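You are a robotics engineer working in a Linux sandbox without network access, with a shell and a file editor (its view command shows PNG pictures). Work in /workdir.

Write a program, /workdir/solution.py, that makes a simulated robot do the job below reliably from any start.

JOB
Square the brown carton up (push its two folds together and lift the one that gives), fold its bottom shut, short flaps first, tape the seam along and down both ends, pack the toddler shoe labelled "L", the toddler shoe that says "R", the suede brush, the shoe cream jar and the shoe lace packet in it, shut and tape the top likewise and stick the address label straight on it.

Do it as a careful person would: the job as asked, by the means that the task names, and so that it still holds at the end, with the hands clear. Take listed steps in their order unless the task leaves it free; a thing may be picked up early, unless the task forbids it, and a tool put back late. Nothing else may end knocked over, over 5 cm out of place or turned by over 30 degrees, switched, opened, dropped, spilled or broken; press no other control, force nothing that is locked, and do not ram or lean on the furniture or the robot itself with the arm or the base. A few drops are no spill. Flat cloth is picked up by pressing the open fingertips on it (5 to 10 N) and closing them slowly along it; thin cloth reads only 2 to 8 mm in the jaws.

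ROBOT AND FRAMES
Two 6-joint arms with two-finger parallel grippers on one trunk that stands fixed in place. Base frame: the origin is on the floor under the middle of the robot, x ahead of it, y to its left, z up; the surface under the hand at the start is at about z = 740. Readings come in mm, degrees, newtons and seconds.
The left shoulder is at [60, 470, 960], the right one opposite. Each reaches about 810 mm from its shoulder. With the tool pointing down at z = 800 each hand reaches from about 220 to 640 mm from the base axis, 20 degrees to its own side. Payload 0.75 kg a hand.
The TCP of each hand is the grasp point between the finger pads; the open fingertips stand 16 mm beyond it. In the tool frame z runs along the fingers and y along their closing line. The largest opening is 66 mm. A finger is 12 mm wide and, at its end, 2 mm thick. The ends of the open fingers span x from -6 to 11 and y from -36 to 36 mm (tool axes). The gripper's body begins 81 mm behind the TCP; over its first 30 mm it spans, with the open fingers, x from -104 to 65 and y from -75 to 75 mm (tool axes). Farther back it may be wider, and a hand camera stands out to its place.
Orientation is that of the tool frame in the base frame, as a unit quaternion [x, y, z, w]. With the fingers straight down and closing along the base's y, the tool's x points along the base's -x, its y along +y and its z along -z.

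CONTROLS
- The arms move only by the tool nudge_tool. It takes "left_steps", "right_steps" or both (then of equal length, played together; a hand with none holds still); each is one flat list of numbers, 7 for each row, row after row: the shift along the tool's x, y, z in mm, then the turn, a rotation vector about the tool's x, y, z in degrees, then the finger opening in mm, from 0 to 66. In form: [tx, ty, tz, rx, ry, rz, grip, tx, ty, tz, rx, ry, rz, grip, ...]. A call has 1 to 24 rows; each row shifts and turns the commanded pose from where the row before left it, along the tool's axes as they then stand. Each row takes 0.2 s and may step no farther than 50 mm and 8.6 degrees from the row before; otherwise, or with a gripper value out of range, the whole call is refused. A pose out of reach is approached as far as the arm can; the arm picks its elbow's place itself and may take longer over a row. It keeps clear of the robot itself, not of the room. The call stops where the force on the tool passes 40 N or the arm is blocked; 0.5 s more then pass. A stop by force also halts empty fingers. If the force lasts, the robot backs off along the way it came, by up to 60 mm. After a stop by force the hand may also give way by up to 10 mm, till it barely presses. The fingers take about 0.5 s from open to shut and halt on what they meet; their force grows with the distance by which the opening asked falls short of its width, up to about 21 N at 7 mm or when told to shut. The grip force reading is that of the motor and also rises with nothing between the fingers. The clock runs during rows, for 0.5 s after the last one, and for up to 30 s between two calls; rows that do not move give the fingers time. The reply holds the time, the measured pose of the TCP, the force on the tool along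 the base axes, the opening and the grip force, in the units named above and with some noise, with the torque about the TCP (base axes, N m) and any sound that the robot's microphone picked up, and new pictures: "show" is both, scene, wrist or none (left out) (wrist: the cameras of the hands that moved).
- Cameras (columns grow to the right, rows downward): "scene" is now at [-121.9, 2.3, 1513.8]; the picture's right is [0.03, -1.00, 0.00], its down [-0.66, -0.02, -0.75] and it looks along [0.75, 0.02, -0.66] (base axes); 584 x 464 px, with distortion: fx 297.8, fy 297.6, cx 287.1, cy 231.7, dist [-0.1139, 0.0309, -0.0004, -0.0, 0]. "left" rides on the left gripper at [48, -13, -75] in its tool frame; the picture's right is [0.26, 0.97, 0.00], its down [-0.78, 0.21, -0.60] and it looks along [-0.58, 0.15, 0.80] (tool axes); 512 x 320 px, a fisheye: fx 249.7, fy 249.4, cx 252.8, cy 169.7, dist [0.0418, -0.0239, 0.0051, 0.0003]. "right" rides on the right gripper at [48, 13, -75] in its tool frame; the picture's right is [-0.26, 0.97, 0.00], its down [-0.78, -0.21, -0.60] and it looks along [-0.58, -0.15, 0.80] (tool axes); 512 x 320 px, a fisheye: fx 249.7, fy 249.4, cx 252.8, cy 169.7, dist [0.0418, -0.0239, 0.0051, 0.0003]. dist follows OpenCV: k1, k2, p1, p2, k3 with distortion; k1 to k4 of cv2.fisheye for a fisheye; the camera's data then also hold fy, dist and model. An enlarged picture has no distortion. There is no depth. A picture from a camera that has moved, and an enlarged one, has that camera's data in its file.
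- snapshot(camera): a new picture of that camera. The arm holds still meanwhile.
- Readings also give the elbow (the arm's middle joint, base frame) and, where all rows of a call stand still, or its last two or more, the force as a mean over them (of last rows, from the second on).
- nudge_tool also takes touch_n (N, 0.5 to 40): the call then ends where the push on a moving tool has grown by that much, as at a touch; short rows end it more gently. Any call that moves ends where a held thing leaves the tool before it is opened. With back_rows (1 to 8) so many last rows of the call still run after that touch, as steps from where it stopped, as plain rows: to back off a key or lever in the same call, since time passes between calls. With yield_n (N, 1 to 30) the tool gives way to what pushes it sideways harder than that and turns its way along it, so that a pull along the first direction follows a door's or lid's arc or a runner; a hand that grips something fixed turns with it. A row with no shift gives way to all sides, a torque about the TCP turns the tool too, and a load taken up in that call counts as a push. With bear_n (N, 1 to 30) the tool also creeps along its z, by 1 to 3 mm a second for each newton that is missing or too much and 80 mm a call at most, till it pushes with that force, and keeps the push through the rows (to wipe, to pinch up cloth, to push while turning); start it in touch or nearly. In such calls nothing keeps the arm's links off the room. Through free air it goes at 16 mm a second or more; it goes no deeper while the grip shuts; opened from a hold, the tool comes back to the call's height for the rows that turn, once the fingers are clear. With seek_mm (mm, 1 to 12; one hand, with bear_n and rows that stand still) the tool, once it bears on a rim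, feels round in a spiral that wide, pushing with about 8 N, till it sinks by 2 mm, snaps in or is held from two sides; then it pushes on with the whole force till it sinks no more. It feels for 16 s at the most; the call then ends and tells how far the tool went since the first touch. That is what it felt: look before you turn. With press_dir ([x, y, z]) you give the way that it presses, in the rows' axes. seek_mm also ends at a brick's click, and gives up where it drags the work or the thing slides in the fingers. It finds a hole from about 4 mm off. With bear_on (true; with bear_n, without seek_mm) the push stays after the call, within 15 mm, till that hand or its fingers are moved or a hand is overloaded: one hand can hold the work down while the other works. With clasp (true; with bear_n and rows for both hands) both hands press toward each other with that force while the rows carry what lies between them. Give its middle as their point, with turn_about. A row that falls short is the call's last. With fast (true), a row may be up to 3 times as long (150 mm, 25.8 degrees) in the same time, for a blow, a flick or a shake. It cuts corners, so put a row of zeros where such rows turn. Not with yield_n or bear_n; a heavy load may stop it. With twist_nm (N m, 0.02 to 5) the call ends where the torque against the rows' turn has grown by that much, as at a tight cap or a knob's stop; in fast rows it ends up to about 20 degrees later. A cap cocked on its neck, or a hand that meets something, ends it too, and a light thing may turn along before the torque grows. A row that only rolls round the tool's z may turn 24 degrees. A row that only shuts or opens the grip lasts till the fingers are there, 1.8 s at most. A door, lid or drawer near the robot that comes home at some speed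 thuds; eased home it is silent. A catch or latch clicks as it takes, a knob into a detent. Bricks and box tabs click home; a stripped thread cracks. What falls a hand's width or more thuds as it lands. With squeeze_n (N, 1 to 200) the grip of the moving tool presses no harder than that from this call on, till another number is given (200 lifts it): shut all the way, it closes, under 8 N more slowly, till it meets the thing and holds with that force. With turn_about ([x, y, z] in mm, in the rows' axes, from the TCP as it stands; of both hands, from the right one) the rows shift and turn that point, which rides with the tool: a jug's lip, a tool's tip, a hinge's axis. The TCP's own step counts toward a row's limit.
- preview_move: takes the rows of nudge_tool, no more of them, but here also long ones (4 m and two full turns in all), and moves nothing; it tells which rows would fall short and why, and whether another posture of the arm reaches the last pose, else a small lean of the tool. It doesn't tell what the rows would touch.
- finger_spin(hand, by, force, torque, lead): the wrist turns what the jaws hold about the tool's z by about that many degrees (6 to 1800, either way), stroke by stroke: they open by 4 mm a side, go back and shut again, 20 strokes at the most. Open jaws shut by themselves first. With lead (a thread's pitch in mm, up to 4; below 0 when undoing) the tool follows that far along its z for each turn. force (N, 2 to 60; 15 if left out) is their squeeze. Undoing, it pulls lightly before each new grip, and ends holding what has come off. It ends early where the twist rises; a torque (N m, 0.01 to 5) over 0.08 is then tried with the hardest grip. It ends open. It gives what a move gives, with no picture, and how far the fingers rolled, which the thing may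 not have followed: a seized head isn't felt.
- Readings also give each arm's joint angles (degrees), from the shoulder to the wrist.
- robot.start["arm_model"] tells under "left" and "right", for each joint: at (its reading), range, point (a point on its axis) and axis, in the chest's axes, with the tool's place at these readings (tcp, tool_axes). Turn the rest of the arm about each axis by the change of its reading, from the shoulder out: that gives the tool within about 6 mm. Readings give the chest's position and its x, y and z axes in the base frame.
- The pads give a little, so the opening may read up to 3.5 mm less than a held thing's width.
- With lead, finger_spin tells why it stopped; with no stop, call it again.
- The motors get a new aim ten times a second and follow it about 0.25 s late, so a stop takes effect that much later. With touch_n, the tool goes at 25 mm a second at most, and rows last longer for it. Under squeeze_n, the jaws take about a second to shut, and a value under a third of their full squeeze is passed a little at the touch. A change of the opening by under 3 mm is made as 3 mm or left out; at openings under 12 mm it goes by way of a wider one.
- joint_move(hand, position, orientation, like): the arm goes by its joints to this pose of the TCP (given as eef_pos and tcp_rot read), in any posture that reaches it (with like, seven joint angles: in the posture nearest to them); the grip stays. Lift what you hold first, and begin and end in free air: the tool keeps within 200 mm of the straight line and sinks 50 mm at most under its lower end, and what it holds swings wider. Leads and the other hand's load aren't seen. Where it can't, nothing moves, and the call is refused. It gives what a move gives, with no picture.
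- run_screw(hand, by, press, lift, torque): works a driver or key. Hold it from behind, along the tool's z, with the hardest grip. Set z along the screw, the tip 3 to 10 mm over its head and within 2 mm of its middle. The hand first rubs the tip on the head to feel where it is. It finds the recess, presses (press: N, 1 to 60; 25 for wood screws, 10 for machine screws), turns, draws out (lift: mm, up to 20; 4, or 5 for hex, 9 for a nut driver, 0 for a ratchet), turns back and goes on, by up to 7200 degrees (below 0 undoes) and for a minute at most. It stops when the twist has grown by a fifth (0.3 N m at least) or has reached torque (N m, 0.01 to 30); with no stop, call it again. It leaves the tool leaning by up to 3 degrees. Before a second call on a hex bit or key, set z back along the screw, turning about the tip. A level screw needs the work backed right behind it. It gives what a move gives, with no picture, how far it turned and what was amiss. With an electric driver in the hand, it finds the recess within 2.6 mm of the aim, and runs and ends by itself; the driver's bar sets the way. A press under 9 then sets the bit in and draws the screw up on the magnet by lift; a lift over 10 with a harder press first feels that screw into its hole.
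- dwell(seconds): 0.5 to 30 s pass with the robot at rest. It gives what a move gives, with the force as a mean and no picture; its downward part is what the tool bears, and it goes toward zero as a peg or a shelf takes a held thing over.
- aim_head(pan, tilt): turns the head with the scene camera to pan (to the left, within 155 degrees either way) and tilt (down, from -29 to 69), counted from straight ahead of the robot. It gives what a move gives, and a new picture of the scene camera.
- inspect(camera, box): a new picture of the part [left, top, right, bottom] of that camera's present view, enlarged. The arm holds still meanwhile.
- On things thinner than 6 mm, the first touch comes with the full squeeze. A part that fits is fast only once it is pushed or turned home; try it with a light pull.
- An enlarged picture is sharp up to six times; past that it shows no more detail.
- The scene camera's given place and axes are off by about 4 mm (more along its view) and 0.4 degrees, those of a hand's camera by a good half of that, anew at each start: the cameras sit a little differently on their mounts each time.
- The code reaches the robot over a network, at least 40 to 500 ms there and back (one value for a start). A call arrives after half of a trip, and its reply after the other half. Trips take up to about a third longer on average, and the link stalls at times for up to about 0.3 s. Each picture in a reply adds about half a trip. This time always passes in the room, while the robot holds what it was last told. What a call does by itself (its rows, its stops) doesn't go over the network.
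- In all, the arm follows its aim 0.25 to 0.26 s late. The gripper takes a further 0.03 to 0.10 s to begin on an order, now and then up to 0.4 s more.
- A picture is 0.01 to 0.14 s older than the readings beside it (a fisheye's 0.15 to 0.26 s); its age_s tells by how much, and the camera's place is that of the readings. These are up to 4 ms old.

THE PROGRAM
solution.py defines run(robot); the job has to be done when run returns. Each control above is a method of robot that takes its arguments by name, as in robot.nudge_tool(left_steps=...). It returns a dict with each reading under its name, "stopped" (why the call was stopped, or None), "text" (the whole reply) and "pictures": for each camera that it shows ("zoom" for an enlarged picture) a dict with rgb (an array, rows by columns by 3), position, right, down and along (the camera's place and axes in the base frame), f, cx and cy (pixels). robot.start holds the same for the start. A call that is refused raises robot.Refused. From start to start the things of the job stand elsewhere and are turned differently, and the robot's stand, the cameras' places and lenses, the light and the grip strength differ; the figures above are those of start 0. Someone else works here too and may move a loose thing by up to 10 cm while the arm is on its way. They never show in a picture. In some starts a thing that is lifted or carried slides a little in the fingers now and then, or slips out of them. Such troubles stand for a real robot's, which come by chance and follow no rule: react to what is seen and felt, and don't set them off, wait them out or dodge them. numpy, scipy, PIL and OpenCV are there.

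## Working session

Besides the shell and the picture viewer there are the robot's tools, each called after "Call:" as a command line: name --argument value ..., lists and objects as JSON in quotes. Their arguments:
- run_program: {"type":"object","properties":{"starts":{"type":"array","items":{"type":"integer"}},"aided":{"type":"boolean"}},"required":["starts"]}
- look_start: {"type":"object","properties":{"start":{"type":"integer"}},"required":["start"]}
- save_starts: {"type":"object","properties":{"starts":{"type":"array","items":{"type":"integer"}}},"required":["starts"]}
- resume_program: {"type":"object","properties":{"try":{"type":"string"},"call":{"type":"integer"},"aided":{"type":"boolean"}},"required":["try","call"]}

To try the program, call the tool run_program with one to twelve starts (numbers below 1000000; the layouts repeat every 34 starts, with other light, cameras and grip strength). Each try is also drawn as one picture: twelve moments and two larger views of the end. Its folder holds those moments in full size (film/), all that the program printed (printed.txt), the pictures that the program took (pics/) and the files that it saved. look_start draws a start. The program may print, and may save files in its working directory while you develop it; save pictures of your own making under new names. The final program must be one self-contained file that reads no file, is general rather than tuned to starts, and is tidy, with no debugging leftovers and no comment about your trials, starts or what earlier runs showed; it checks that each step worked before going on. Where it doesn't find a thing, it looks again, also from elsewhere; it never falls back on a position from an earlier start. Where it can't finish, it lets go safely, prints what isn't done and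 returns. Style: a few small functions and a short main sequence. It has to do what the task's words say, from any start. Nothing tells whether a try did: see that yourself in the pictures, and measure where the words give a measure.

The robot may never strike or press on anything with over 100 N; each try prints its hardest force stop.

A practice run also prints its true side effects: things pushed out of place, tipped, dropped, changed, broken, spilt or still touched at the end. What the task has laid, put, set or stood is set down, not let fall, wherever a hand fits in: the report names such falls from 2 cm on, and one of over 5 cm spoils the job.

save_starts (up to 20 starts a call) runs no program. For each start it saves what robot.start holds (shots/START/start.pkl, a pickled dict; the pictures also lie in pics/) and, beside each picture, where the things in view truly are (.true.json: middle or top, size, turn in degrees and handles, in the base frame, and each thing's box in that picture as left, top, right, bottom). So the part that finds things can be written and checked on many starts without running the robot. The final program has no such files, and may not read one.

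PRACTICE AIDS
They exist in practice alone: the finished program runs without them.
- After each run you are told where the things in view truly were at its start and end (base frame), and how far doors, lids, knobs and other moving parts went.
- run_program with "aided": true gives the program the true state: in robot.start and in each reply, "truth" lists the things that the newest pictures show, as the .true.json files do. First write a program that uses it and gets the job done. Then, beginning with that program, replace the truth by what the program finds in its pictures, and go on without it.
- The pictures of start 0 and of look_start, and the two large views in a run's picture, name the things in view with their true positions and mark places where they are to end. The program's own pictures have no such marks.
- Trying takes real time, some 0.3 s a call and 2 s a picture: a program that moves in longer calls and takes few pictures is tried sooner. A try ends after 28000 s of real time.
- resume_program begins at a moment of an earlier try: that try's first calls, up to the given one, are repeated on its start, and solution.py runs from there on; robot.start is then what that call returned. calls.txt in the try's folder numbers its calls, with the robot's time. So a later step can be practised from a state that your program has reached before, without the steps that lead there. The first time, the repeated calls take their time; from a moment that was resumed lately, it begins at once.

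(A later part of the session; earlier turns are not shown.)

Call:
run_program --starts '[2064,2068,2069,2072,2040,2043]'

```text
start 2064: the program ran to its end; ended at 987 s after 570 calls; force stops 0; side effects: none; picture: runs/118_start2064/film.png
truly, at the start (base frame, mm): brown carton middle [409.0, 71.0, 742.0], turned -98.0 degrees; toddler shoe middle [394.0, 438.0, 762.0], turned 9.0 degrees; brown carton inside top [365.0, 77.0, 828.0], turned -98.0 degrees; toddler shoe middle [393.0, 271.0, 762.0], turned -8.0 degrees; suede brush middle [624.0, 123.0, 754.0], turned 85.0 degrees; shoe cream jar middle [644.0, 299.0, 759.0], turned 54.0 degrees; shoe lace packet middle [512.0, 348.0, 751.0], turned -65.0 degrees; address label middle [567.0, -492.0, 815.0], turned -66.0 degrees; brown carton back bottom flap middle [292.0, -84.0, 752.0], turned to 0.0 degrees (shut 90.0, open 0.0); brown carton back wall middle [385.0, -97.0, 752.0], turned to 178.0 degrees (shut 90.0, open 0.0); brown carton front bottom flap middle [316.0, 84.0, 742.0], turned to 0.0 degrees (shut 90.0, open 0.0); brown carton left bottom flap middle [325.0, 119.0, 749.0], turned to 0.0 degrees (shut 90.0, open 0.0); brown carton left wall middle [414.0, 106.0, 749.0], turned to 2.0 degrees (shut 90.0, open 0.0); brown carton back top flap middle [478.0, -110.0, 752.0], turned to 0.0 degrees (shut 90.0, open 0.0); brown carton left top flap middle [503.0, 93.0, 749.0], turned to 0.0 degrees (shut 90.0, open 0.0); brown carton front top flap middle [502.0, 58.0, 742.0], turned to 0.0 degrees (shut 90.0, open 0.0)
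truly, at the end (base frame, mm): brown carton middle [366.0, -92.0, 792.0], turned 152.0 degrees; suede brush middle [349.0, 25.0, 761.0], turned -28.0 degrees; shoe cream jar middle [333.0, -43.0, 766.0], turned -129.0 degrees; address label middle [398.0, -35.0, 845.0], turned -28.0 degrees; label feeder middle [591.0, -481.0, 777.0], turned -66.0 degrees; red tape gun middle [499.0, -285.0, 769.0], turned -7.0 degrees
truly, parts that move: brown carton back bottom flap turns from 90 (shut) to 0 (open) degrees: 0 at the start, -2.6 to 90.3 on the way, 90 at the end; brown carton back wall turns from 90 (shut) to 0 (open) degrees: 178 at the start, 87.9 to 178 on the way, 92.3 at the end; brown carton front bottom flap turns from 90 (shut) to 0 (open) degrees: 0 at the start, -1.8 to 90.3 on the way, 90 at the end; brown carton left bottom flap turns from 90 (shut) to 0 (open) degrees: 0 at the start, 0 to 120 on the way, 89.7 at the end; brown carton left wall turns from 90 (shut) to 0 (open) degrees: 2 at the start, 2 to 92.1 on the way, 87.7 at the end; brown carton back top flap turns from 90 (shut) to 0 (open) degrees: 0 at the start, -0.1 to 90.3 on the way, 90.2 at the end; brown carton left top flap turns from 90 (shut) to 0 (open) degrees: 0 at the start, 0 to 117.7 on the way, 89.9 at the end; brown carton front top flap turns from 90 (shut) to 0 (open) degrees: 0 at the start, -2.7 to 90.3 on the way, 90.2 at the end
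Trouble while trying to square the carton up: the folds do not give
Trouble while trying to square the carton up: the folds do not give
Trouble while trying to square the carton up: the folds do not give
Trouble while trying to square the carton up: the folds do not give
All done.

start 2068: the program ran to its end; ended at 250 s after 160 calls; force stops 0; side effects: none; picture: runs/118_start2068/film.png
truly, at the start (base frame, mm): toddler shoe middle [440.0, 502.0, 762.0], turned -11.0 degrees; brown carton inside top [427.0, 227.0, 828.0], turned -98.0 degrees; toddler shoe middle [339.0, 399.0, 762.0], turned 8.0 degrees; suede brush middle [439.0, 605.0, 754.0], turned 167.0 degrees; shoe cream jar middle [322.0, 572.0, 759.0], turned -20.0 degrees; shoe lace packet middle [555.0, 435.0, 751.0], turned 75.0 degrees; address label middle [524.0, -363.0, 815.0], turned -122.0 degrees; brown carton back bottom flap middle [355.0, 66.0, 752.0], turned to 0.0 degrees (shut 90.0, open 0.0); brown carton back wall middle [448.0, 53.0, 752.0], turned to 178.0 degrees (shut 90.0, open 0.0); brown carton front bottom flap middle [378.0, 234.0, 742.0], turned to 0.0 degrees (shut 90.0, open 0.0); brown carton left bottom flap middle [387.0, 268.0, 749.0], turned to 0.0 degrees (shut 90.0, open 0.0); brown carton back top flap middle [541.0, 40.0, 752.0], turned to 0.0 degrees (shut 90.0, open 0.0); brown carton left wall middle [476.0, 256.0, 749.0], turned to 2.0 degrees (shut 90.0, open 0.0); red tape gun middle [474.0, -173.0, 769.0], turned -8.0 degrees; brown carton front top flap middle [564.0, 208.0, 742.0], turned to 0.0 degrees (shut 90.0, open 0.0); brown carton left top flap middle [565.0, 244.0, 749.0], turned to 0.0 degrees (shut 90.0,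 open 0.0)
truly, at the end (base frame, mm): brown carton middle [414.0, 337.0, 767.0], turned -118.0 degrees; toddler shoe middle [440.0, 502.0, 762.0], turned -11.0 degrees; brown carton inside top [392.0, 349.0, 861.0], turned -118.0 degrees; toddler shoe middle [339.0, 399.0, 762.0], turned 8.0 degrees; suede brush middle [439.0, 605.0, 754.0], turned 167.0 degrees; shoe cream jar middle [322.0, 572.0, 759.0], turned -20.0 degrees; shoe lace packet middle [560.0, 446.0, 751.0], turned 70.0 degrees; address label middle [524.0, -363.0, 815.0], turned -122.0 degrees; brown carton back bottom flap middle [359.0, 350.0, 958.0], turned to -2.7 degrees (shut 90.0, open 0.0); brown carton left bottom flap middle [401.0, 441.0, 866.0], turned to 41.3 degrees (shut 90.0, open 0.0); brown carton back wall middle [439.0, 307.0, 936.0], turned to 95.1 degrees (shut 90.0, open 0.0); brown carton right bottom flap middle [320.0, 277.0, 870.0], turned to 48.8 degrees (shut 90.0, open 0.0); brown carton left wall middle [483.0, 430.0, 851.0], turned to 84.9 degrees (shut 90.0, open 0.0); brown carton front bottom flap middle [333.0, 380.0, 785.0], turned to -1.6 degrees (shut 90.0, open 0.0); brown carton back top flap middle [521.0, 264.0, 916.0], turned to 0.1 degrees (shut 90.0, open 0.0); brown carton right wall middle [370.0, 214.0, 851.0], turned to 84.9 degrees (shut 90.0, open 0.0)
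truly, parts that move: brown carton back bottom flap turns from 90 (shut) to 0 (open) degrees: 0 at the start, -4.2 to 1.7 on the way, -2.7 at the end; brown carton back wall turns from 90 (shut) to 0 (open) degrees: 178 at the start, 84.2 to 178 on the way, 95.1 at the end; brown carton front bottom flap turns from 90 (shut) to 0 (open) degrees: 0 at the start, -2.8 to 0.3 on the way, -1.6 at the end; brown carton left bottom flap turns from 90 (shut) to 0 (open) degrees: 0 at the start, 0 to 79.6 on the way, 41.3 at the end; brown carton back top flap turns from 90 (shut) to 0 (open) degrees: 0 at the start, 0 to 0.1 on the way, 0.1 at the end; brown carton left wall turns from 90 (shut) to 0 (open) degrees: 2 at the start, 2 to 95.8 on the way, 84.9 at the end; brown carton front top flap turns from 90 (shut) to 0 (open) degrees: 0 at the start, 0 to 0 on the way, 0 at the end; brown carton left top flap turns from 90 (shut) to 0 (open) degrees: 0 at the start, 0 to 0 on the way, 0 at the end
Trouble while trying to stand the carton bottom up: a place is out of reach of the left arm
Trouble while trying to stand the carton bottom up: the carton is not to be seen as it should be
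Trouble while trying to stand the carton bottom up: the carton is not to be seen as it should be
Trouble while trying to stand the carton bottom up: the carton is not to be seen as it should be
Trouble while trying to stand the carton bottom up: the carton is not to be seen as it should be
Not done: stand the carton bottom up; fold the short flaps of the bottom; fold a long flap of the bottom; fold the last flap of the bottom; tape the bottom; turn the carton over; pack the first thing; pack the second thing; pack the third thing; pack the fourth thing; pack the fifth thing; fold the short flaps of the top; fold a long flap of the top; fold the last flap of the top; tape the top; fetch the label; stick the label on; press the label down

start 2069: the program ran to its end; ended at 896 s after 497 calls; force stops 0; side effects: none; picture: runs/118_start2069/film.png
truly, at the start (base frame, mm): brown carton middle [424.0, 201.0, 742.0], turned -85.0 degrees; toddler shoe middle [348.0, 482.0, 762.0], turned -11.0 degrees; brown carton inside top [380.0, 196.0, 828.0], turned -85.0 degrees; toddler shoe middle [586.0, 264.0, 762.0], turned 94.0 degrees; suede brush middle [485.0, 428.0, 754.0], turned 140.0 degrees; shoe cream jar middle [405.0, 584.0, 759.0], turned 140.0 degrees; shoe lace packet middle [600.0, 451.0, 751.0], turned 154.0 degrees; address label middle [394.0, -378.0, 815.0], turned -116.0 degrees; brown carton back bottom flap middle [347.0, 23.0, 752.0], turned to 0.0 degrees (shut 90.0, open 0.0); brown carton back wall middle [440.0, 31.0, 752.0], turned to 178.0 degrees (shut 90.0, open 0.0); brown carton front bottom flap middle [331.0, 192.0, 742.0], turned to 0.0 degrees (shut 90.0, open 0.0); brown carton left bottom flap middle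 [332.0, 227.0, 749.0], turned to 0.0 degrees (shut 90.0, open 0.0); brown carton left wall middle [421.0, 236.0, 749.0], turned to 2.0 degrees (shut 90.0, open 0.0); brown carton back top flap middle [534.0, 40.0, 752.0], turned to 0.0 degrees (shut 90.0, open 0.0); red tape gun middle [456.0, -154.0, 769.0], turned -1.0 degrees; brown carton left top flap middle [511.0, 244.0, 749.0], turned to 0.0 degrees (shut 90.0, open 0.0)
truly, at the end (base frame, mm): brown carton middle [368.0, -72.0, 792.0], turned 156.0 degrees; brown carton inside top [404.0, 7.0, 748.0], turned 156.0 degrees; suede brush middle [313.0, -18.0, 761.0], turned -25.0 degrees; shoe lace packet middle [334.0, 30.0, 758.0], turned -25.0 degrees; address label middle [390.0, -29.0, 845.0], turned -111.0 degrees; label feeder middle [419.0, -389.0, 777.0], turned -114.0 degrees; middle side bar middle [570.0, -578.0, 760.0], turned -90.0 degrees; top side bar middle [570.0, -638.0, 759.0], turned -90.0 degrees
truly, parts that move: brown carton back bottom flap turns from 90 (shut) to 0 (open) degrees: 0 at the start, -2.5 to 90.3 on the way, 90 at the end; brown carton back wall turns from 90 (shut) to 0 (open) degrees: 178 at the start, 88.9 to 178 on the way, 92.3 at the end; brown carton front bottom flap turns from 90 (shut) to 0 (open) degrees: 0 at the start, -2 to 90.3 on the way, 90 at the end; brown carton left bottom flap turns from 90 (shut) to 0 (open) degrees: 0 at the start, 0 to 120.6 on the way, 89.7 at the end; brown carton left wall turns from 90 (shut) to 0 (open) degrees: 2 at the start, 2 to 91.1 on the way, 87.7 at the end; brown carton back top flap turns from 90 (shut) to 0 (open) degrees: 0 at the start, 0 to 90.3 on the way, 90.2 at the end; brown carton left top flap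 turns from 90 (shut) to 0 (open) degrees: 0 at the start, 0 to 119.6 on the way, 89.9 at the end; brown carton front top flap turns from 90 (shut) to 0 (open) degrees: 0 at the start, -3.6 to 90.4 on the way, 90.2 at the end
Trouble while trying to pack the fourth thing: the jar is not where it was
All done.

start 2072: the program ran to its end; ended at 954 s after 514 calls; force stops 0; side effects: none; picture: runs/118_start2072/film.png
truly, at the start (base frame, mm): brown carton middle [412.0, 116.0, 742.0], turned -66.0 degrees; toddler shoe middle [350.0, 399.0, 762.0], turned 28.0 degrees; brown carton inside top [372.0, 98.0, 828.0], turned -66.0 degrees; toddler shoe middle [371.0, 295.0, 762.0], turned 0.0 degrees; suede brush middle [608.0, 399.0, 754.0], turned -96.0 degrees; shoe cream jar middle [527.0, 351.0, 759.0], turned -49.0 degrees; shoe lace packet middle [486.0, 472.0, 751.0], turned 38.0 degrees; address label middle [496.0, -479.0, 815.0], turned -86.0 degrees; brown carton back bottom flap middle [395.0, -77.0, 752.0], turned to 0.0 degrees (shut 90.0, open 0.0); brown carton front bottom flap middle [327.0, 78.0, 742.0], turned to 0.0 degrees (shut 90.0, open 0.0); brown carton left bottom flap middle [316.0, 112.0, 749.0], turned to 0.0 degrees (shut 90.0, open 0.0); brown carton back wall middle [481.0, -39.0, 752.0], turned to 178.0 degrees (shut 90.0, open 0.0); brown carton left wall middle [398.0, 148.0, 749.0], turned to 2.0 degrees (shut 90.0, open 0.0); brown carton back top flap middle [567.0, -2.0, 752.0], turned to 0.0 degrees (shut 90.0, open 0.0); brown carton front top flap middle [498.0, 154.0, 742.0], turned to 0.0 degrees (shut 90.0, open 0.0); brown carton left top flap middle [481.0, 184.0, 749.0], turned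 to 0.0 degrees (shut 90.0, open 0.0)
truly, at the end (base frame, mm): brown carton middle [367.0, -98.0, 792.0], turned 150.0 degrees; suede brush middle [317.0, -39.0, 761.0], turned 149.0 degrees; shoe lace packet middle [343.0, 5.0, 758.0], turned -29.0 degrees; address label middle [403.0, -66.0, 845.0], turned -120.0 degrees; label feeder middle [522.0, -478.0, 777.0], turned -86.0 degrees; red tape gun middle [467.0, -281.0, 769.0], turned 13.0 degrees
truly, parts that move: brown carton back bottom flap turns from 90 (shut) to 0 (open) degrees: 0 at the start, -2.5 to 90.3 on the way, 90 at the end; brown carton front bottom flap turns from 90 (shut) to 0 (open) degrees: 0 at the start, -1.9 to 90.3 on the way, 90 at the end; brown carton left bottom flap turns from 90 (shut) to 0 (open) degrees: 0 at the start, 0 to 119.1 on the way, 89.7 at the end; brown carton back wall turns from 90 (shut) to 0 (open) degrees: 178 at the start, 88.2 to 178 on the way, 92.3 at the end; brown carton left wall turns from 90 (shut) to 0 (open) degrees: 2 at the start, 2 to 91.8 on the way, 87.7 at the end; brown carton back top flap turns from 90 (shut) to 0 (open) degrees: 0 at the start, 0 to 90.3 on the way, 90.2 at the end; brown carton front top flap turns from 90 (shut) to 0 (open) degrees: 0 at the start, -2.7 to 90.4 on the way, 90.2 at the end; brown carton left top flap turns from 90 (shut) to 0 (open) degrees: 0 at the start, 0 to 118.5 on the way, 89.9 at the end
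Trouble while trying to square the carton up: the folds do not give
Trouble while trying to square the carton up: the folds do not give
All done.

start 2040: the program ran to its end; ended at 895 s after 508 calls; force stops 0; side effects: none; picture: runs/118_start2040/film.png
truly, at the start (base frame, mm): brown carton middle [460.0, 94.0, 742.0], turned -98.0 degrees; toddler shoe middle [495.0, 393.0, 762.0], turned 10.0 degrees; brown carton inside top [416.0, 100.0, 828.0], turned -98.0 degrees; toddler shoe middle [397.0, 305.0, 762.0], turned -2.0 degrees; suede brush middle [623.0, 498.0, 754.0], turned 156.0 degrees; shoe cream jar middle [760.0, 372.0, 759.0], turned 80.0 degrees; shoe lace packet middle [566.0, 298.0, 751.0], turned -78.0 degrees; address label middle [538.0, -491.0, 815.0], turned -86.0 degrees; brown carton back bottom flap middle [344.0, -62.0, 752.0], turned to 0.0 degrees (shut 90.0, open 0.0); brown carton back wall middle [437.0, -74.0, 752.0], turned to 178.0 degrees (shut 90.0, open 0.0); brown carton left bottom flap middle [375.0, 141.0, 749.0], turned to 0.0 degrees (shut 90.0, open 0.0); brown carton front bottom flap middle [367.0, 106.0, 742.0], turned to 0.0 degrees (shut 90.0, open 0.0); brown carton left wall middle [464.0, 129.0, 749.0], turned to 2.0 degrees (shut 90.0, open 0.0); brown carton left top flap middle [554.0, 117.0, 749.0], turned to 0.0 degrees (shut 90.0, open 0.0); brown carton back top flap middle [530.0, -87.0, 752.0], turned to 0.0 degrees (shut 90.0, open 0.0); brown carton front top flap middle [553.0, 82.0, 742.0], turned to 0.0 degrees (shut 90.0, open 0.0)
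truly, at the end (base frame, mm): brown carton middle [365.0, -101.0, 792.0], turned 150.0 degrees; suede brush middle [320.0, -39.0, 761.0], turned -34.0 degrees; shoe cream jar middle [368.0, -4.0, 766.0], turned -145.0 degrees; address label middle [400.0, -48.0, 845.0], turned -30.0 degrees; label feeder middle [564.0, -489.0, 777.0], turned -86.0 degrees; red tape gun middle [504.0, -296.0, 769.0], turned 17.0 degrees
truly, parts that move: brown carton back bottom flap turns from 90 (shut) to 0 (open) degrees: 0 at the start, -13.2 to 90.3 on the way, 90 at the end; brown carton back wall turns from 90 (shut) to 0 (open) degrees: 178 at the start, 76.8 to 178 on the way, 92.3 at the end; brown carton left bottom flap turns from 90 (shut) to 0 (open) degrees: 0 at the start, 0 to 120.5 on the way, 89.7 at the end; brown carton front bottom flap turns from 90 (shut) to 0 (open) degrees: 0 at the start, -1.4 to 90.3 on the way, 90 at the end; brown carton left wall turns from 90 (shut) to 0 (open) degrees: 2 at the start, 2 to 103.2 on the way, 87.7 at the end; brown carton left top flap turns from 90 (shut) to 0 (open) degrees: 0 at the start, 0 to 118.5 on the way, 90 at the end; brown carton back top flap turns from 90 (shut) to 0 (open) degrees: 0 at the start, 0 to 90.3 on the way, 90.2 at the end; brown carton front top flap turns from 90 (shut) to 0 (open) degrees: 0 at the start, -2 to 90.3 on the way, 90.2 at the end
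Trouble while trying to start the other short flap: the short flap has sprung open
All done.

start 2043: the program ran to its end; ended at 919 s after 472 calls; force stops 0; side effects: none; picture: runs/118_start2043/film.png
truly, at the start (base frame, mm): brown carton middle [425.0, 62.0, 742.0], turned -85.0 degrees; toddler shoe middle [529.0, 390.0, 762.0], turned -32.0 degrees; brown carton inside top [381.0, 58.0, 828.0], turned -85.0 degrees; toddler shoe middle [398.0, 285.0, 762.0], turned -4.0 degrees; suede brush middle [543.0, 228.0, 754.0], turned 167.0 degrees; shoe cream jar middle [646.0, 190.0, 759.0], turned 45.0 degrees; shoe lace packet middle [730.0, 298.0, 751.0], turned -54.0 degrees; address label middle [584.0, -511.0, 815.0], turned -126.0 degrees; brown carton back bottom flap middle [346.0, -115.0, 752.0], turned to 0.0 degrees (shut 90.0, open 0.0); brown carton back wall middle [439.0, -108.0, 752.0], turned to 178.0 degrees (shut 90.0, open 0.0); brown carton front bottom flap middle [331.0, 54.0, 742.0], turned to 0.0 degrees (shut 90.0, open 0.0); brown carton left bottom flap middle [332.0, 89.0, 749.0], turned to 0.0 degrees (shut 90.0, open 0.0); brown carton left wall middle [422.0, 97.0, 749.0], turned to 2.0 degrees (shut 90.0, open 0.0); brown carton left top flap middle [512.0, 104.0, 749.0], turned to 0.0 degrees (shut 90.0, open 0.0); brown carton back top flap middle [533.0, -100.0, 752.0], turned to 0.0 degrees (shut 90.0, open 0.0); brown carton front top flap middle [519.0, 69.0, 742.0], turned to 0.0 degrees (shut 90.0, open 0.0)
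truly, at the end (base frame, mm): brown carton middle [374.0, -109.0, 792.0], turned 149.0 degrees; suede brush middle [328.0, -46.0, 761.0], turned 148.0 degrees; shoe lace packet middle [355.0, -10.0, 758.0], turned 150.0 degrees; address label middle [398.0, -72.0, 845.0], turned -121.0 degrees; red tape gun middle [495.0, -348.0, 769.0], turned 1.0 degrees; label feeder middle [605.0, -526.0, 777.0], turned -126.0 degrees
truly, parts that move: brown carton back bottom flap turns from 90 (shut) to 0 (open) degrees: 0 at the start, -2.5 to 90.3 on the way, 90 at the end; brown carton back wall turns from 90 (shut) to 0 (open) degrees: 178 at the start, 88.2 to 178 on the way, 92.3 at the end; brown carton front bottom flap turns from 90 (shut) to 0 (open) degrees: 0 at the start, -1.8 to 90.3 on the way, 90 at the end; brown carton left bottom flap turns from 90 (shut) to 0 (open) degrees: 0 at the start, 0 to 119.2 on the way, 89.7 at the end; brown carton left wall turns from 90 (shut) to 0 (open) degrees: 2 at the start, 2 to 91.8 on the way, 87.7 at the end; brown carton left top flap turns from 90 (shut) to 0 (open) degrees: 0 at the start, 0 to 119.4 on the way, 89.9 at the end; brown carton back top flap turns from 90 (shut) to 0 (open) degrees: 0 at the start, 0 to 90.3 on the way, 90.1 at the end; brown carton front top flap turns from 90 (shut) to 0 (open) degrees: 0 at the start, -1.5 to 90.4 on the way, 90.2 at the end
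All done.
```

View /workdir/runs/118_start2068/film.png

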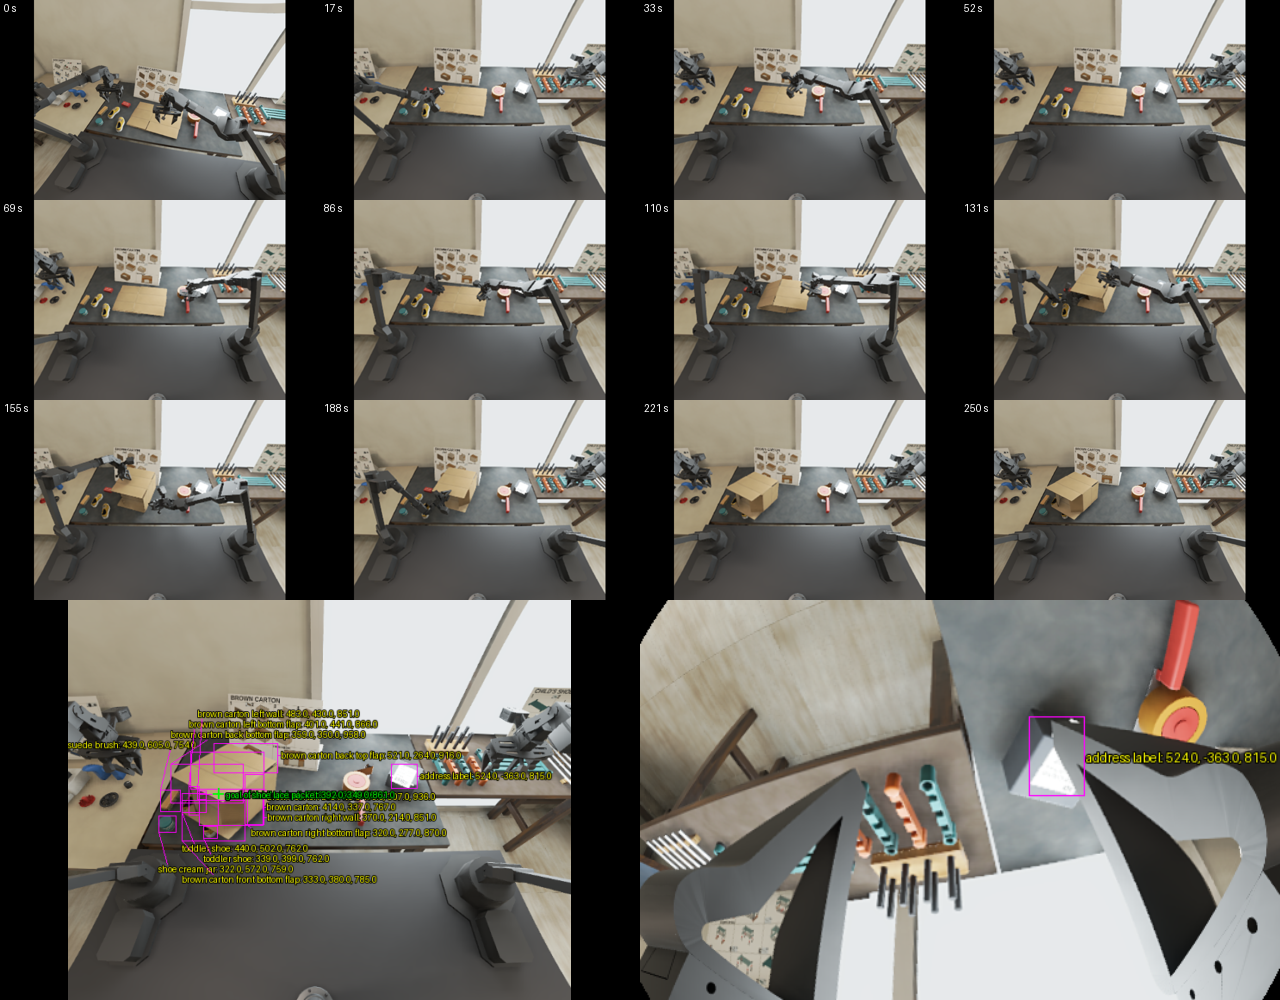

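```bash
cd /workdir && cat src/g_fold.py
```

```text
# ---------------------------------------------------------------- squaring the carton and standing it up

FOLD_HIGH = 8.5


def both(poses):
    return {hand: poses(side) for hand, side in SIDE.items()}


def on_flat(flat, side, h):
    tip = at(flat, (0, 180 * side - 85, 11 + h))
    return point(tip, bearing(tip - shoulder(side)), 80)


def slide_flat(rig, flat, goal):
    """Draws the flat carton over the table under two fingertips."""
    way = densely([flat, goal], 2 + int(gap(flat, goal) / 30))
    for hand, side in SIDE.items():
        rig.go(hand, [on_flat(flat, side, 70)] + [on_flat(f, side, 0) for f in way], grip=0)
    unmoved(rig)
    rig.move(**both(lambda s: on_flat(flat, s, 15)))
    rig.settle(*SIDE)
    pressed = {hand: [arm.pushing(on_flat(f, arm.side, 0), -5 * UP) for f in way] for hand, arm in rig.arms.items()}
    rig.move(speed=45, rest=1, **pressed)
    rig.move(**both(lambda s: on_flat(goal, s, 90)))


def at_left_fold(flat, a, out=0):
    """The left fingertips against the fold, and then up the wall and leaning back as it is raised by a."""
    share = np.interp(a, (44, 84), (0, 1))
    return flat @ point((-10, 121 + out - 30 * share * cos(a) + 2 * share, 30 * share), -90, 66 - 18 * share, -90)


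def at_right_fold(flat, a, out=0):
    """The open right hand with its lower fingertip on the fold, the wall raised by a."""
    tip = (-10, -118 - 170 * cos(a) - 5.5 * sin(a) - out, max(168 * sin(a) - 4, FOLD_HIGH))
    return flat @ point(tip, 90 - 40 * sin(a), 74 - 19 * sin(a), 90 - 40 * sin(a)) @ move_by(y=30)


def on_tube(flat, h=0):
    return flat @ point((0, 20, 177 + h), -60, 64)


def opened(rig, flat, a):
    """Whether the tube is seen to stand open by a; if it has not given, the flat carton is lifted as a whole."""
    tube = Carton(flat, move_by(0, -85 * cos(a), 3.5 + 85 * sin(a)) @ turn(LEFT, -90), flaps(), flaps())
    tube.shear = a - 90
    seen = tube.find(carton_view(rig, tube), 24)
    return seen.agreement > 0.62 and seen.shear > tube.shear - 10


def meet_fold(rig, flat, high):
    """Pushes the right fingertip against the fold, with a better aim each time till it is that high; gives the aim."""
    aim = high
    for _ in range(4):
        rig.move(right=[raised(at_right_fold(flat, 0, out), aim) for out in (24, 18, -7)], speed=25, rest=1)
        miss = (rig.right.tcp - at_right_fold(flat, 0))[2, 3] - high
        if abs(miss) < 0.8:
            break
        aim -= np.clip(0.8 * miss, -1.5, 1.5)
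    return aim


def lift_fold(rig, flat, higher):
    """Pushes the two folds together and lifts the right one; the right hand ends on the corner, pressing the tube down.

    The fold only gives if the fingertip meets it between its two layers, so both hands first feel for the table."""
    left, right, inward, flat = rig.left, rig.right, flat[:3, 1], flat @ move_by(y=9)
    angles = [0, 4, 8, 12, 16] + list(range(24, 89, 8)) + [90]
    landing = lambda h: {'left': raised(at_left_fold(flat, 0), h), 'right': raised(at_right_fold(flat, 0, 28), h - FOLD_HIGH)}
    rig.go('left', [landing(80)['left']] + [at_left_fold(flat, a) for a in angles], grip=0)
    rig.go('right', [landing(90)['right']] + [at_right_fold(flat, a) for a in angles], grip=60)
    unmoved(rig)
    rig.move(**landing(15))
    rig.settle(*SIDE)
    rig.move(speed=35, rest=1, **landing(-3))
    low, high = (np.clip((arm.tcp - arm.aim)[2, 3] - 3.2, -2.5, 2.5) for arm in (left, right))
    rig.move(speed=25, left=landing(low)['left'])
    high = meet_fold(rig, flat, high + higher)
    squeeze = inward * np.interp(angles, (10, 24, 48), (20, 7, 1.5))[:, None]
    stop = [left.pushing(raised(at_left_fold(flat, a), low), -f) for a, f in zip(angles, squeeze)]
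    arc = [right.pushing(raised(at_right_fold(flat, a), high * cos(a)), f) for a, f in zip(angles, squeeze)]
    rig.move(left=stop[:7], right=arc[:7], speed=30)
    if not opened(rig, flat, angles[6]):
        rig.move(left=[stop[5], at_left_fold(flat, 0, 3)], right=[arc[5], at_right_fold(flat, 8), at_right_fold(flat, 0, 15)],
                 speed=50)
        raise Trouble('the folds do not give')
    rig.move(left=stop[7:], right=arc[7:], speed=70)
    corner = raised(at_right_fold(flat, 90), -8)
    rig.move(right=[corner, right.pushing(corner, -12 * UP, (0, 30, 16))], speed=30, rest=1)
    rig.move(left=[at_left_fold(flat, 90, 20), raised(at_left_fold(flat, 90, 70), 120)])


def take_over(rig, flat):
    """The left hand presses the tube down and frees the right one."""
    rig.go('left', [on_tube(flat, 70), on_tube(flat)], grip=0)
    rig.move(left=on_tube(flat, 14))
    rig.settle('left')
    rig.move(left=rig.left.pushing(on_tube(flat), -16 * UP), speed=30, rest=1)
    rig.move(right=[raised(at_right_fold(flat, 90, 12), 10), raised(at_right_fold(flat, 90, 110), 40)], speed=80)


def lying_short(flat, side):
    """The way of a fingertip that folds a short bottom flap of the lying tube."""
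    def finger(a):
        tip = on_flap(90 * side, a, np.interp(a, (30, 105), (66, 60)), side * np.interp(a, (15, 85), (-10, 25)), 6)
        az, el = -side * np.interp(a, (0, 105), (80, 56)), np.interp(a, (15, 85), (28, 17))
        return flat @ point(at(LYING, tip), az, el, -30 * side)
    return [shifted(finger(-15), flat[:3, 1] * 40 * side + UP * 50)] + [finger(a) for a in range(-15, 106, 10)]


def fold_lying(rig, flat, hand):
    way = lying_short(flat, SIDE[hand])
    rig.go(hand, way, grip=0)
    rig.move(**{hand: way[1]})
    rig.settle(hand)
    rig.move(speed=55, rest=8, **{hand: way[2:]})
    rig.move(**{hand: [way[8], way[4], way[2], shifted(way[2], flat[:3, 1] * 60 * SIDE[hand] + UP * 140)]})


PINCH = point((86.75, -20, 95), -90, 65)


def raising(flat, goal):
    """The carton's poses from lying to standing on its top flaps, a little over the goal."""
    way = []
    for s in np.linspace(0, 1, 13):
        tipped = blend(flat, goal, s ** 1.5) @ turn(LEFT, -90 * max(0, 1 - 1.2 * s))
        lowest = at(tipped, shell((-88.5, -123, -ON_FLAPS), (88.5, 123, 0), 999))[:, 2].min()
        way.append(raised(tipped, TABLE + min(200 * s, 20) - lowest))
    return way


def before_flap(flat):
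    pinch = flat @ LYING @ PINCH
    return [raised(back(pinch, 72), 70), raised(back(pinch, 72), 5), raised(back(pinch, 58), 5)]


def stand_up(rig, flat, goal):
    """Pinches the upper long flap and stands the tube on its top flaps, bottom up."""
    way = [t @ PINCH for t in raising(flat, goal)]
    rig.park('right')
    rig.go('left', before_flap(flat) + way, grip=40)
    unmoved(rig)
    rig.move(left=before_flap(flat))
    rig.settle('left')
    rig.move(left=way[0])
    rig.settle('left')
    expect(1 < rig.jaws('left', 0) < 8, 'the long flap is not in the fingers')
    rig.move(left=way[1:], speed=100)
    rig.settle('left')
    rig.move(left=raised(goal, -4) @ PINCH, speed=40, rest=2)
    rig.jaws('left', 30)
    rig.move(left=[back(rig.left.aim, 80), shifted(back(rig.left.aim, 80), vec(0, 150, 30))])


# ---------------------------------------------------------------- shutting the flaps that point up

def on_short(work, side, a):
    """The right fingertip on the far short flap, the left one on the near flap."""
    tip = on_flap(NEAR if side > 0 else FAR, a, np.interp(a, (60, 120), (66, 58)), -40 * side)
    lean = (-60, np.interp(a, (35, 110), (45, 58)), -90) if side > 0 else (-10, np.interp(a, (35, 110), (56, 68)))
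    return work @ point(tip, *lean)


def sink_shorts(rig, work, start):
    """Folds both short flaps at once, so that the carton stays put, and well past level, so that they spring back less."""
    angles = np.linspace(start - 18, 124, 14)
    for hand, side in SIDE.items():
        rig.go(hand, [raised(back(on_short(work, side, angles[0]), 30), 20)] + [on_short(work, side, a) for a in angles], grip=0)
    unmoved(rig)
    rig.move(**both(lambda s: on_short(work, s, angles[0])))
    rig.settle(*SIDE)
    rig.move(speed=50, rest=15, **both(lambda s: [on_short(work, s, a) for a in angles]))
    rig.move(speed=90, **both(lambda s: [back(on_short(work, s, 100), 25), back(on_short(work, s, 60), 60)]))
    rig.move(**both(lambda s: shifted(rig.arms['left' if s > 0 else 'right'].aim, 110 * s * work[:3, 0] + 20 * UP)))


def wedge(work, s, h, lean=0):
    return work @ move_by(-15, s, 47 + h) @ turn(AHEAD, -lean) @ point((0, 0, 0), 180, 75)


def on_long_edge(work, side, a, press=14):
    """A finger's flank on the edge of a long flap."""
    tip = on_flap(90 - 90 * side, a, 86.4, 82 if side < 0 else 45, 2) + UP * (8 - press)
    lean = (25, np.interp(a, (15, 55, 95), (10, 24, 40))) if side < 0 else (190, np.interp(a, (15, 90), (10, 22)), 180)
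    return back(work @ point(tip, *lean), -20)


def fold_right_long(rig, work):
    """The left hand's open fingers hold both short flaps down till the right long flap is over them."""
    edge = lambda a, press=14: on_long_edge(work, -1, a, press)
    way = [wedge(work, 90, 150, 30), wedge(work, 10, 60, 14), wedge(work, 0, 15)]
    rig.go('right', [raised(back(edge(0), 90), 50), edge(0, -15)] + [edge(a) for a in range(0, 96, 10)], grip=0)
    rig.go('left', way + [wedge(work, 0, -35)], grip=66)
    unmoved(rig)
    rig.move(left=way)
    rig.settle('left')
    rig.move(left=wedge(work, 0, -34), speed=35)
    rig.move(right=edge(0, -15))
    rig.settle('right')
    rig.move(right=[edge(a) for a in (0, 5, 10, 15, 22, 30, 38, 45)], speed=35)
    rig.jaws('left', 20)
    rig.move(left=way[::-1] + [shifted(way[0], work[:3, 0] * 200)])
    rig.move(right=[edge(a) for a in range(55, 96, 10)], speed=45, rest=5)
    rig.move(right=[edge(70, -10), edge(50, -30), edge(50, -55)])


def fold_left_long(rig, work):
    """Folds the left long flap down beside the right one; the left hand stays on both."""
    hold = lambda a, h=0: work @ point(on_flap(180, a, 58, 45) + UP * h, 25, 45)
    edge = lambda a, press=14: on_long_edge(work, 1, a, press)
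    rig.go('left', [raised(back(edge(0), 90), 50), edge(0, -15)] + [edge(a) for a in range(0, 91, 10)], grip=0)
    rig.go('right', [hold(40, 45), hold(90, -10)], grip=0)
    unmoved(rig)
    rig.move(left=edge(0, -15), right=hold(40, 15))
    rig.settle(*SIDE)
    rig.move(right=[hold(a) for a in range(40, 91, 10)] + [hold(90, -10)], speed=45)
    rig.move(left=[edge(a) for a in (0, 5, 10, 15, 22, 30, 38, 45, 60, 75, 90)], speed=35, rest=1)
    away = back(raised(rig.right.aim, 40), 60)
    rig.move(right=[away, shifted(away, vec(-20, -120, 20))])


def turned(work, goal, a):
    """The line between the two hands, on the way of turning the carton over."""
    middle = blend(work, pose((*goal[:2, 3], work[2, 3]), goal[:3, :3]), np.interp(a, (20, 140), (0, 1)))
    return raised(middle, np.interp(a, (0, 12, 40, 140, 168, 180), (0, 45, 72, 72, 30, -9)) - 28)


def clasp(line, side, a=0, out=0):
    """A hand against a long wall, the left one rolled by a."""
    if side < 0:
        return line @ point((-88.5 - out, 0, 12), 0, 28)
    return line @ turn(AHEAD, a) @ point((88.5 + out, 0, 0), 180, np.interp(a, (0, 90, 180), (17, 0, -13)), 180)


def carry(rig, way):
    """Clasps the carton between the open left hand and the right fingertips, and takes it along the way: (line, roll)."""
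    hands = lambda n, out, h=0: both(lambda s: raised(clasp(way[n][0], s, way[n][1], out), h))
    for hand, side in SIDE.items():
        path = [hands(0, 50, 130)[hand], hands(0, 25)[hand]] + [clasp(line, side, a) for line, a in way]
        rig.go(hand, path, grip=66 * (side > 0))
    unmoved(rig)
    rig.move(**hands(0, 20))
    rig.settle(*SIDE)
    rig.move(speed=25, rest=1, **hands(0, -12))
    rig.move(speed=70, spin=30, **both(lambda s: [clasp(line, s, a, -12) for line, a in way[1:-1]]))
    rig.move(speed=30, rest=1, **hands(-1, -12))
    rig.move(speed=40, **hands(-1, 25, 4))
    rig.move(**hands(-1, 60, 180))


def turning(work, goal):
    """The left hand rolls the carton over, against the right fingertips as a pivot."""
    way = [(turned(work, goal, a), a) for a in (0, 4, 8, 12, *range(20, 165, 10), 168, 174, 180)]
    return way + [(raised(way[-1][0], -20), 180)]


def moving(work, goal):
    """The left hand is rolled over for the upright carton, so that it clears the table."""
    h, roll = (-5, 0) if work[2, 3] > TABLE + 2 * UPRIGHT else (28, 180)
    way = [raised(t, 16) for t in densely([work, goal], 2 + int(gap(work, goal) / 25))]
    return [(raised(t, h), roll) for t in [work] + way + [raised(goal, -6)]]
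```

```bash
cd /workdir && cat src/k_main.py src/j_plan.py
```

```text
# ---------------------------------------------------------------- the steps of the job

def survey(rig):
    """Learns how far arms and cameras are off, and finds what is on the table."""
    rig.blocks['unseen'] = [box(pose(), (200, -700, 700), (900, 700, 815)), box(pose(), (620, -450, 700), (900, 450, 1040))]
    rig.park(*SIDE)
    rig.overview = View(rig.call('aim_head', pan=0, tilt=52)['pictures']['scene'])
    note_carton(rig, Flat(spot(420, 105, 0)).find(rig.overview, 225))
    note_carton(rig, Flat(survey_flat(rig, look_at_carton(rig).place)))
    unmoved(rig)
    rig.overview.hide(corners(rig.carton.boxes()))
    rig.leaflet = find_placard(rig.overview)
    rig.blocks['leaflet'] = [box(rig.leaflet @ turn(LEFT, 26), (0, -225, -60), (150, 225, 320))]
    for hand in SIDE:
        look_round(rig, hand)
    del rig.blocks['unseen']


def make_room(rig):
    """Draws the tape gun aside if the hand could not take it from beside the carton at the usual work place."""
    gun, carton = look_at_gun(rig), box(USUAL, (-88, -123, 0), (88, 123, ON_FLAPS + LID))

    def eases(place):
        yield distance(at(place @ on_gun(85, 0), hand_points(50)), [carton]) + 8
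        yield 15 if place is gun else drawing_ease(rig, gun, place)

    with rig.without('gun'):
        aside = best_place([(0, gun)] + [(8 + d / 20, shifted(gun, -d * LEFT)) for d in range(30, 111, 10)], eases)
    if aside is not gun:
        shift_gun(rig, gun, aside)


def square_up(rig):
    """Draws the flat carton to where there is room for it, and opens it into a tube."""
    rig.work = choose_work_place(rig, ON_FLAPS, USUAL[:2, 3], lambda work: shutting_eases(rig, work))
    goal = choose_flat_place(rig, rig.carton.place, rig.work)
    if goal is not rig.carton.place:
        slide_flat(rig, rig.carton.place, goal)
        expect(gap(look_at_carton(rig).place, goal) < 25, 'the flat carton has not followed the fingers')
    lift_fold(rig, rig.carton.place, (0, 1, -1, 2, -2)[rig.fails])
    rig.holder = 'right'
    note_carton(rig, Carton(rig.carton.place, LYING, flaps(), flaps()))


def true_up(rig):
    """The hand that holds the tube down leans it till its walls stand square; after a failed try, it bears on it harder."""
    arm = rig.arms[rig.holder]
    for _ in range(3):
        if abs(look_at_carton(rig, 40).shear) < 1.3:
            break
        rig.move(speed=25, rest=2, **{arm.hand: shifted(arm.aim, -170 * sin(rig.carton.shear) * rig.carton.place[:3, 1])})
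    if rig.fails == 1:
        rig.move(speed=25, rest=2, **{arm.hand: arm.pushing(arm.aim, -4 * UP)})
    return rig.carton.place


def start_near_short(rig):
    fold_lying(rig, true_up(rig), 'left')
    confirm_flaps(rig, flaps(near=STARTED), 'the short flap has sprung open')


def start_far_short(rig):
    if rig.holder == 'right':
        take_over(rig, rig.carton.place)
        rig.holder = 'left'
    flat = true_up(rig)
    fold_lying(rig, flat, 'right')
    confirm_flaps(rig, flaps(near=STARTED, far=STARTED), 'the short flap has sprung open')
    rig.move(left=[on_tube(flat, 50), shifted(on_tube(flat, 70), flat[:3, :3] @ (-80, 160, 0))])
    rig.holder = None


def upend(rig, move, expected, otherwise):
    """Lets the picture tell whether a move has worked: the carton may stand as it should though it has slipped."""
    try:
        move()
    except Trouble as trouble:
        otherwise = str(trouble)
        withdraw(rig)
    confirm(rig, expected, otherwise, 0.6)


def stand_bottom_up(rig):
    flat = look_at_carton(rig).place
    standing = Carton(raised(rig.work, -ON_FLAPS), move_by(z=ON_FLAPS), rig.carton.upper, flaps())
    upend(rig, lambda: stand_up(rig, flat, rig.work), standing, 'the carton does not stand')


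def in_reach(rig, eases=shutting_eases):
    """The carton's frame; if it has strayed too far from the work place, it is first carried back, if the hands can clasp it."""
    with rig.without('carton'):
        here, there = (min(eases(rig, frame)) for frame in (rig.carton.frame, rig.work))
    if here < min(there - 7, 0):
        with suppress(Refusal):
            carry(rig, moving(rig.carton.frame, rig.work))
            rig.carton.place = rig.work @ inv(rig.carton.attitude)
        look_at_carton(rig)
    return rig.carton.frame


def fold_shorts(rig):
    sink_shorts(rig, in_reach(rig), min(rig.carton.upper[1], STARTED))
    confirm_flaps(rig, flaps(near=68, far=75), 'the short flaps have sprung open')


def fold_first_long(rig):
    fold_right_long(rig, in_reach(rig))
    confirm_flaps(rig, flaps(48, 88, 0, 86), 'the long flap has sprung open')


def fold_last_long(rig):
    fold_left_long(rig, in_reach(rig))
    confirm_flaps(rig, SHUT, 'the long flaps are not down')
    rig.holder = 'left'


def tape_seam(rig):
    """Tapes the seam while the left hand holds it shut, and again if the tape has gaps."""
    if not rig.holder:
        fold_last_long(rig)
    work = rig.carton.frame
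    gun = take_gun(rig, work)
    rig.holder, rig.carton.upper = None, LOOSE
    with or_else(lambda: put_gun(rig, gun, work)):
        roll_tape(rig, work)
        put_gun(rig, gun, work)
    rig.park('right')
    confirm_flaps(rig, SHUT, 'the tape does not hold the flaps')
    if not tape_on(rig):
        expect(rig.fails > 2, 'a part of the seam is without tape')
        rig.flaws.append(f'tape the {"top" if rig.packed else "bottom"} without a gap')


def turn_over(rig):
    high = in_reach(rig, lambda rig, high: turning_eases(rig, high, rig.work))
    low = choose_work_place(rig, UPRIGHT, rig.work[:2, 3], lambda work: upright_eases(rig, high, work))
    upright = Carton(raised(low, -UPRIGHT), move_by(z=UPRIGHT), flaps(), SHUT)
    upend(rig, lambda: carry(rig, turning(high, low)), upright, 'the carton has not turned over')
    rig.work = low
    rig.park('right')


def choose_thing(rig):
    """The next thing to pack and how to take it; one that lies too far off is drawn in first."""
    for _ in range(6):
        look_round(rig, 'left')
        plans = {name: plan_grasp(rig, name) for name in WANTED['left'] if name not in rig.packed}
        name = max(plans, key=lambda name: min(plans[name][0], 4))
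        if plans[name][0] >= 0:
            return name, *plans[name][1:]
        draw_in(rig, max(plans, key=lambda name: plan_drawing(rig, name)[0]))
        rig.park('left')
    raise Trouble('none of the things can be taken')


def pack_one(rig):
    """Packs a thing; one that leaves the fingers too soon, but over the open carton, is in it as well."""
    if len(rig.packed) == len(WANTED['left']):
        return
    rig.park('left')
    look_at_carton(rig)
    work = in_reach(rig, packing_eases)
    name, place, lean = choose_thing(rig)
    kind = kind_of(name)
    way = plan_lowering(work, kind, rig.packed, lean)
    hand = pick(rig, name, place, lean)
    try:
        with or_else(lambda: put_back(rig, kind, hand, way)):
            rig.move(left=raised(hand, 70))
            rig.go('left', densely(way))
            unmoved(rig)
            set_down(rig, kind, way)
    finally:
        if over_carton(rig):
            rig.packed.append(name)


def fetch_label(rig):
    rig.park('left')
    look_at_carton(rig)
    work = in_reach(rig) if rig.fails else rig.carton.frame
    label = raised(look_at(rig, 'right', 'label'), LABEL_HIGH)
    goal, az = plan_label(rig, label, work)
    take_label(rig, label, goal, az)
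    expect(label_over(rig, goal), 'the label is not in the fingers')
    rig.holder, rig.labelling = 'right', (inv(work) @ goal, az)


def stick_label(rig):
    goal, az = rig.labelling
    with suppress(Trouble):
        unmoved(rig)
    lay_label(rig, rig.carton.frame @ goal, az)
    rig.holder = None
    rig.park('right')


def smooth_label(rig):
    goal, _ = rig.labelling
    press_label(rig, rig.carton.frame @ goal)
    rig.park('left')
    expect(label_straight(rig, look_at_carton(rig).frame @ goal), 'the label is not straight on the lid')


def gun_back_home(rig):
    """Draws the gun back to where it lay at first, or close by if the carton is in the way."""
    astray = lambda gun: gap(gun, rig.gun_home) > 35 or size(twist(gun, rig.gun_home)) > 15
    gun = look_at_gun(rig)
    if astray(gun):
        places = [(size(d) / 5, shifted(rig.gun_home, (*d, 0))) for d in product((-12, 0, 12), (-22, -11, 0))]
        with rig.without('gun'):
            goal = best_place(places, lambda place: [drawing_ease(rig, gun, place)])
        expect(not astray(shift_gun(rig, gun, goal)), 'the tape gun has not followed the hand')


def let_go(rig, arm):
    """Lowers what the hand holds till it rests on something, and opens the fingers."""
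    with suppress(Trouble):
        for touch, way in ((None, 8), (12, 500)):
            rig.move(speed=25, touch=touch, **{arm.hand: raised(arm.aim, np.clip(TABLE + 30 - arm.aim[2, 3], -way, 0))})
    rig.jaws(arm.hand, min(arm.width + 20, 66))


def withdraw(rig):
    """Lets go and takes the hands clear, but for one that holds the carton or the label: a stop has made that one slack."""
    for hand, arm in rig.arms.items():
        if hand == rig.holder:
            with suppress(Trouble):
                rig.move(speed=25, rest=1, **{hand: arm.aim})
            continue
        arm.aim = arm.tcp
        with suppress(Trouble):
            if arm.grip == 0 and arm.width > 1:
                let_go(rig, arm)
            arm.unload()
            if arm.tcp[2, 3] < 1020:
                rig.move(speed=90, **{hand: raised(back(arm.aim, 45), 30)})
                rig.move(**{hand: raised(arm.aim, 50)})
        with suppress(Trouble):
            rig.park(hand)


def attempt(rig, what, step):
    """Tries a step up to five times, each time from a fresh look; says whether it has worked."""
    for rig.fails in range(5):
        try:
            if rig.fails and step is not survey:
                look_at_carton(rig)
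            step(rig)
            return True
        except Trouble as trouble:
            print(f'Trouble while trying to {what}: {trouble}')
            withdraw(rig)
    return False


def shutting(end):
    return [(f'fold the short flaps of the {end}', fold_shorts), (f'fold a long flap of the {end}', fold_first_long),
            (f'fold the last flap of the {end}', fold_last_long), (f'tape the {end}', tape_seam)]


JOB = [('look the table over', survey), ('make room to work', make_room), ('square the carton up', square_up),
       ('start one short flap', start_near_short), ('start the other short flap', start_far_short),
       ('stand the carton bottom up', stand_bottom_up), *shutting('bottom'), ('turn the carton over', turn_over),
       *[(f'pack the {nth} thing', pack_one) for nth in ('first', 'second', 'third', 'fourth', 'fifth')], *shutting('top'),
       ('fetch the label', fetch_label), ('stick the label on', stick_label), ('press the label down', smooth_label)]


def run(robot):
    rig = Rig(robot)
    undone = [what for what, _ in dropwhile(lambda step: attempt(rig, *step), JOB)] + rig.flaws
    rig.holder = None
    withdraw(rig)
    if rig.gun_home is not None and not attempt(rig, 'put the tape gun back', gun_back_home):
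        undone.append('put the tape gun back')
    withdraw(rig)
    print('Not done: ' + '; '.join(undone) if undone else 'All done.')


# ---------------------------------------------------------------- where to work

USUAL = spot(375, -10, 62)


def clear_of_things(rig, points):
    return distance(points, sum(rig.blocks.values(), [STAND]))


def ease(rig, hand, path, width=0, hold=pose(), cargo=(), least=0):
    """The least room that this way of the hand, or of the cargo it holds, has to joint limits (degrees) and to things (mm)."""
    points = np.vstack([at(hold, hand_points(width)), np.reshape(cargo, (-1, 3))])
    return min(room(SIDE[hand], [t @ hold for t in path]), clear_of_things(rig, np.vstack([at(t, points) for t in path])) - least)


def shutting_eases(rig, work):
    """The room for each of the tightest moves that shut and tape the carton where it stands."""
    yield clear_of_things(rig, corners(panels(work, flaps(), flaps(-8, -8, -8, -8)), 25)) - 10
    yield 2 * room(-1, [gun_at(work, *key) @ on_gun() for key in FAR_END + FAR_CORNER]) - 28
    for keys in (NEAR_CORNER + NEAR_END + CUT, [OVER_FAR_END] + FAR_END + FAR_CORNER + [(0, 0, 12)]):
        yield ease(rig, 'right', [gun_at(work, *key) for key in keys], 22, on_gun(), GUN_POINTS, -4)
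    for hand, side in SIDE.items():
        yield ease(rig, hand, [on_short(work, side, a) for a in (30, 70, 124)])
        yield ease(rig, hand, [on_long_edge(work, side, a) for a in (0, 45, 90)])
    yield ease(rig, 'left', [wedge(work, 10, 60, 14), wedge(work, 0, -35)], 66)


def packing_eases(rig, work):
    for name in set(WANTED['left']) - set(rig.packed):
        yield room(1, plan_lowering(work, kind_of(name), rig.packed, 0)) + 2


def turning_eases(rig, high, low):
    for hand, side in SIDE.items():
        way = [raised(clasp(turned(high, low, a), side, a, 25 * (a % 180 == 0)), -20 * (a == 180)) for a in range(0, 181, 20)]
        yield ease(rig, hand, way, 66 * (side > 0), least=-8 * (side > 0))


def upright_eases(rig, high, low):
    yield from turning_eases(rig, high, low)
    yield from shutting_eases(rig, low)
    yield from packing_eases(rig, low)


def lying_eases(rig, flat, work):
    """The room for each of the moves that square the flat carton and stand it up at the place."""
    yield clear_of_things(rig, corners([flat_box(flat), box(flat, (-137, -124, 0), (137, 124, 177))], 25)) - 5
    yield 2 * room(-1, [at_right_fold(flat, 90)]) - 28
    yield ease(rig, 'left', [at_left_fold(flat, a, 10) for a in (0, 64, 90)], least=-6)
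    yield ease(rig, 'right', [at_right_fold(flat, a, 18 * (a == 0) - 5) for a in range(0, 89, 22)], 60, least=-2)
    for hand, side in SIDE.items():
        yield ease(rig, hand, lying_short(flat, side)[::3] + lying_short(flat, side)[-1:], least=-5)
    yield ease(rig, 'left', [on_tube(flat)])
    yield ease(rig, 'left', before_flap(flat), 40)
    yield ease(rig, 'left', raising(flat, work), 0, PINCH, shell((-88, -123, -137), (88, 123, 0), 45))


def best_place(places, eases):
    """The place whose least ease, less its cost, is greatest; places are (cost, pose)."""
    best, top = None, -np.inf
    for cost, place in sorted(places, key=lambda p: p[0]):
        merit = 15 - cost
        for value in eases(place) if merit > top else ():
            merit = min(merit, value - cost)
            if merit <= top:
                break
        if merit > top:
            best, top = place, merit
    return best


def choose_work_place(rig, height, usual, eases):
    places = [(abs(x - usual[0]) / 15 + abs(y - usual[1]) / 30 + abs(yaw - yaw_of(USUAL)) / 3, spot(x, y, yaw, height))
              for x, y, yaw in product(range(345, 416, 10), range(-55, 126, 15), range(46, 71, 4))]
    with rig.without('carton'):
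        return best_place(places, eases)


def choose_flat_place(rig, flat, work):
    """Where to square the carton: where it lies if there is room enough."""
    places = [(0, flat)] + [(9 + abs(x - 400) / 40 + abs(dy) / 30 + abs(yaw - yaw_of(flat)) / 10, spot(x, flat[1, 3] + dy, yaw))
                            for x, dy, yaw in product(range(355, 491, 15), range(-60, 41, 10), range(-10, 21, 5))]
    with rig.without('carton'):
        return best_place(places, lambda place: lying_eases(rig, place, work))
```

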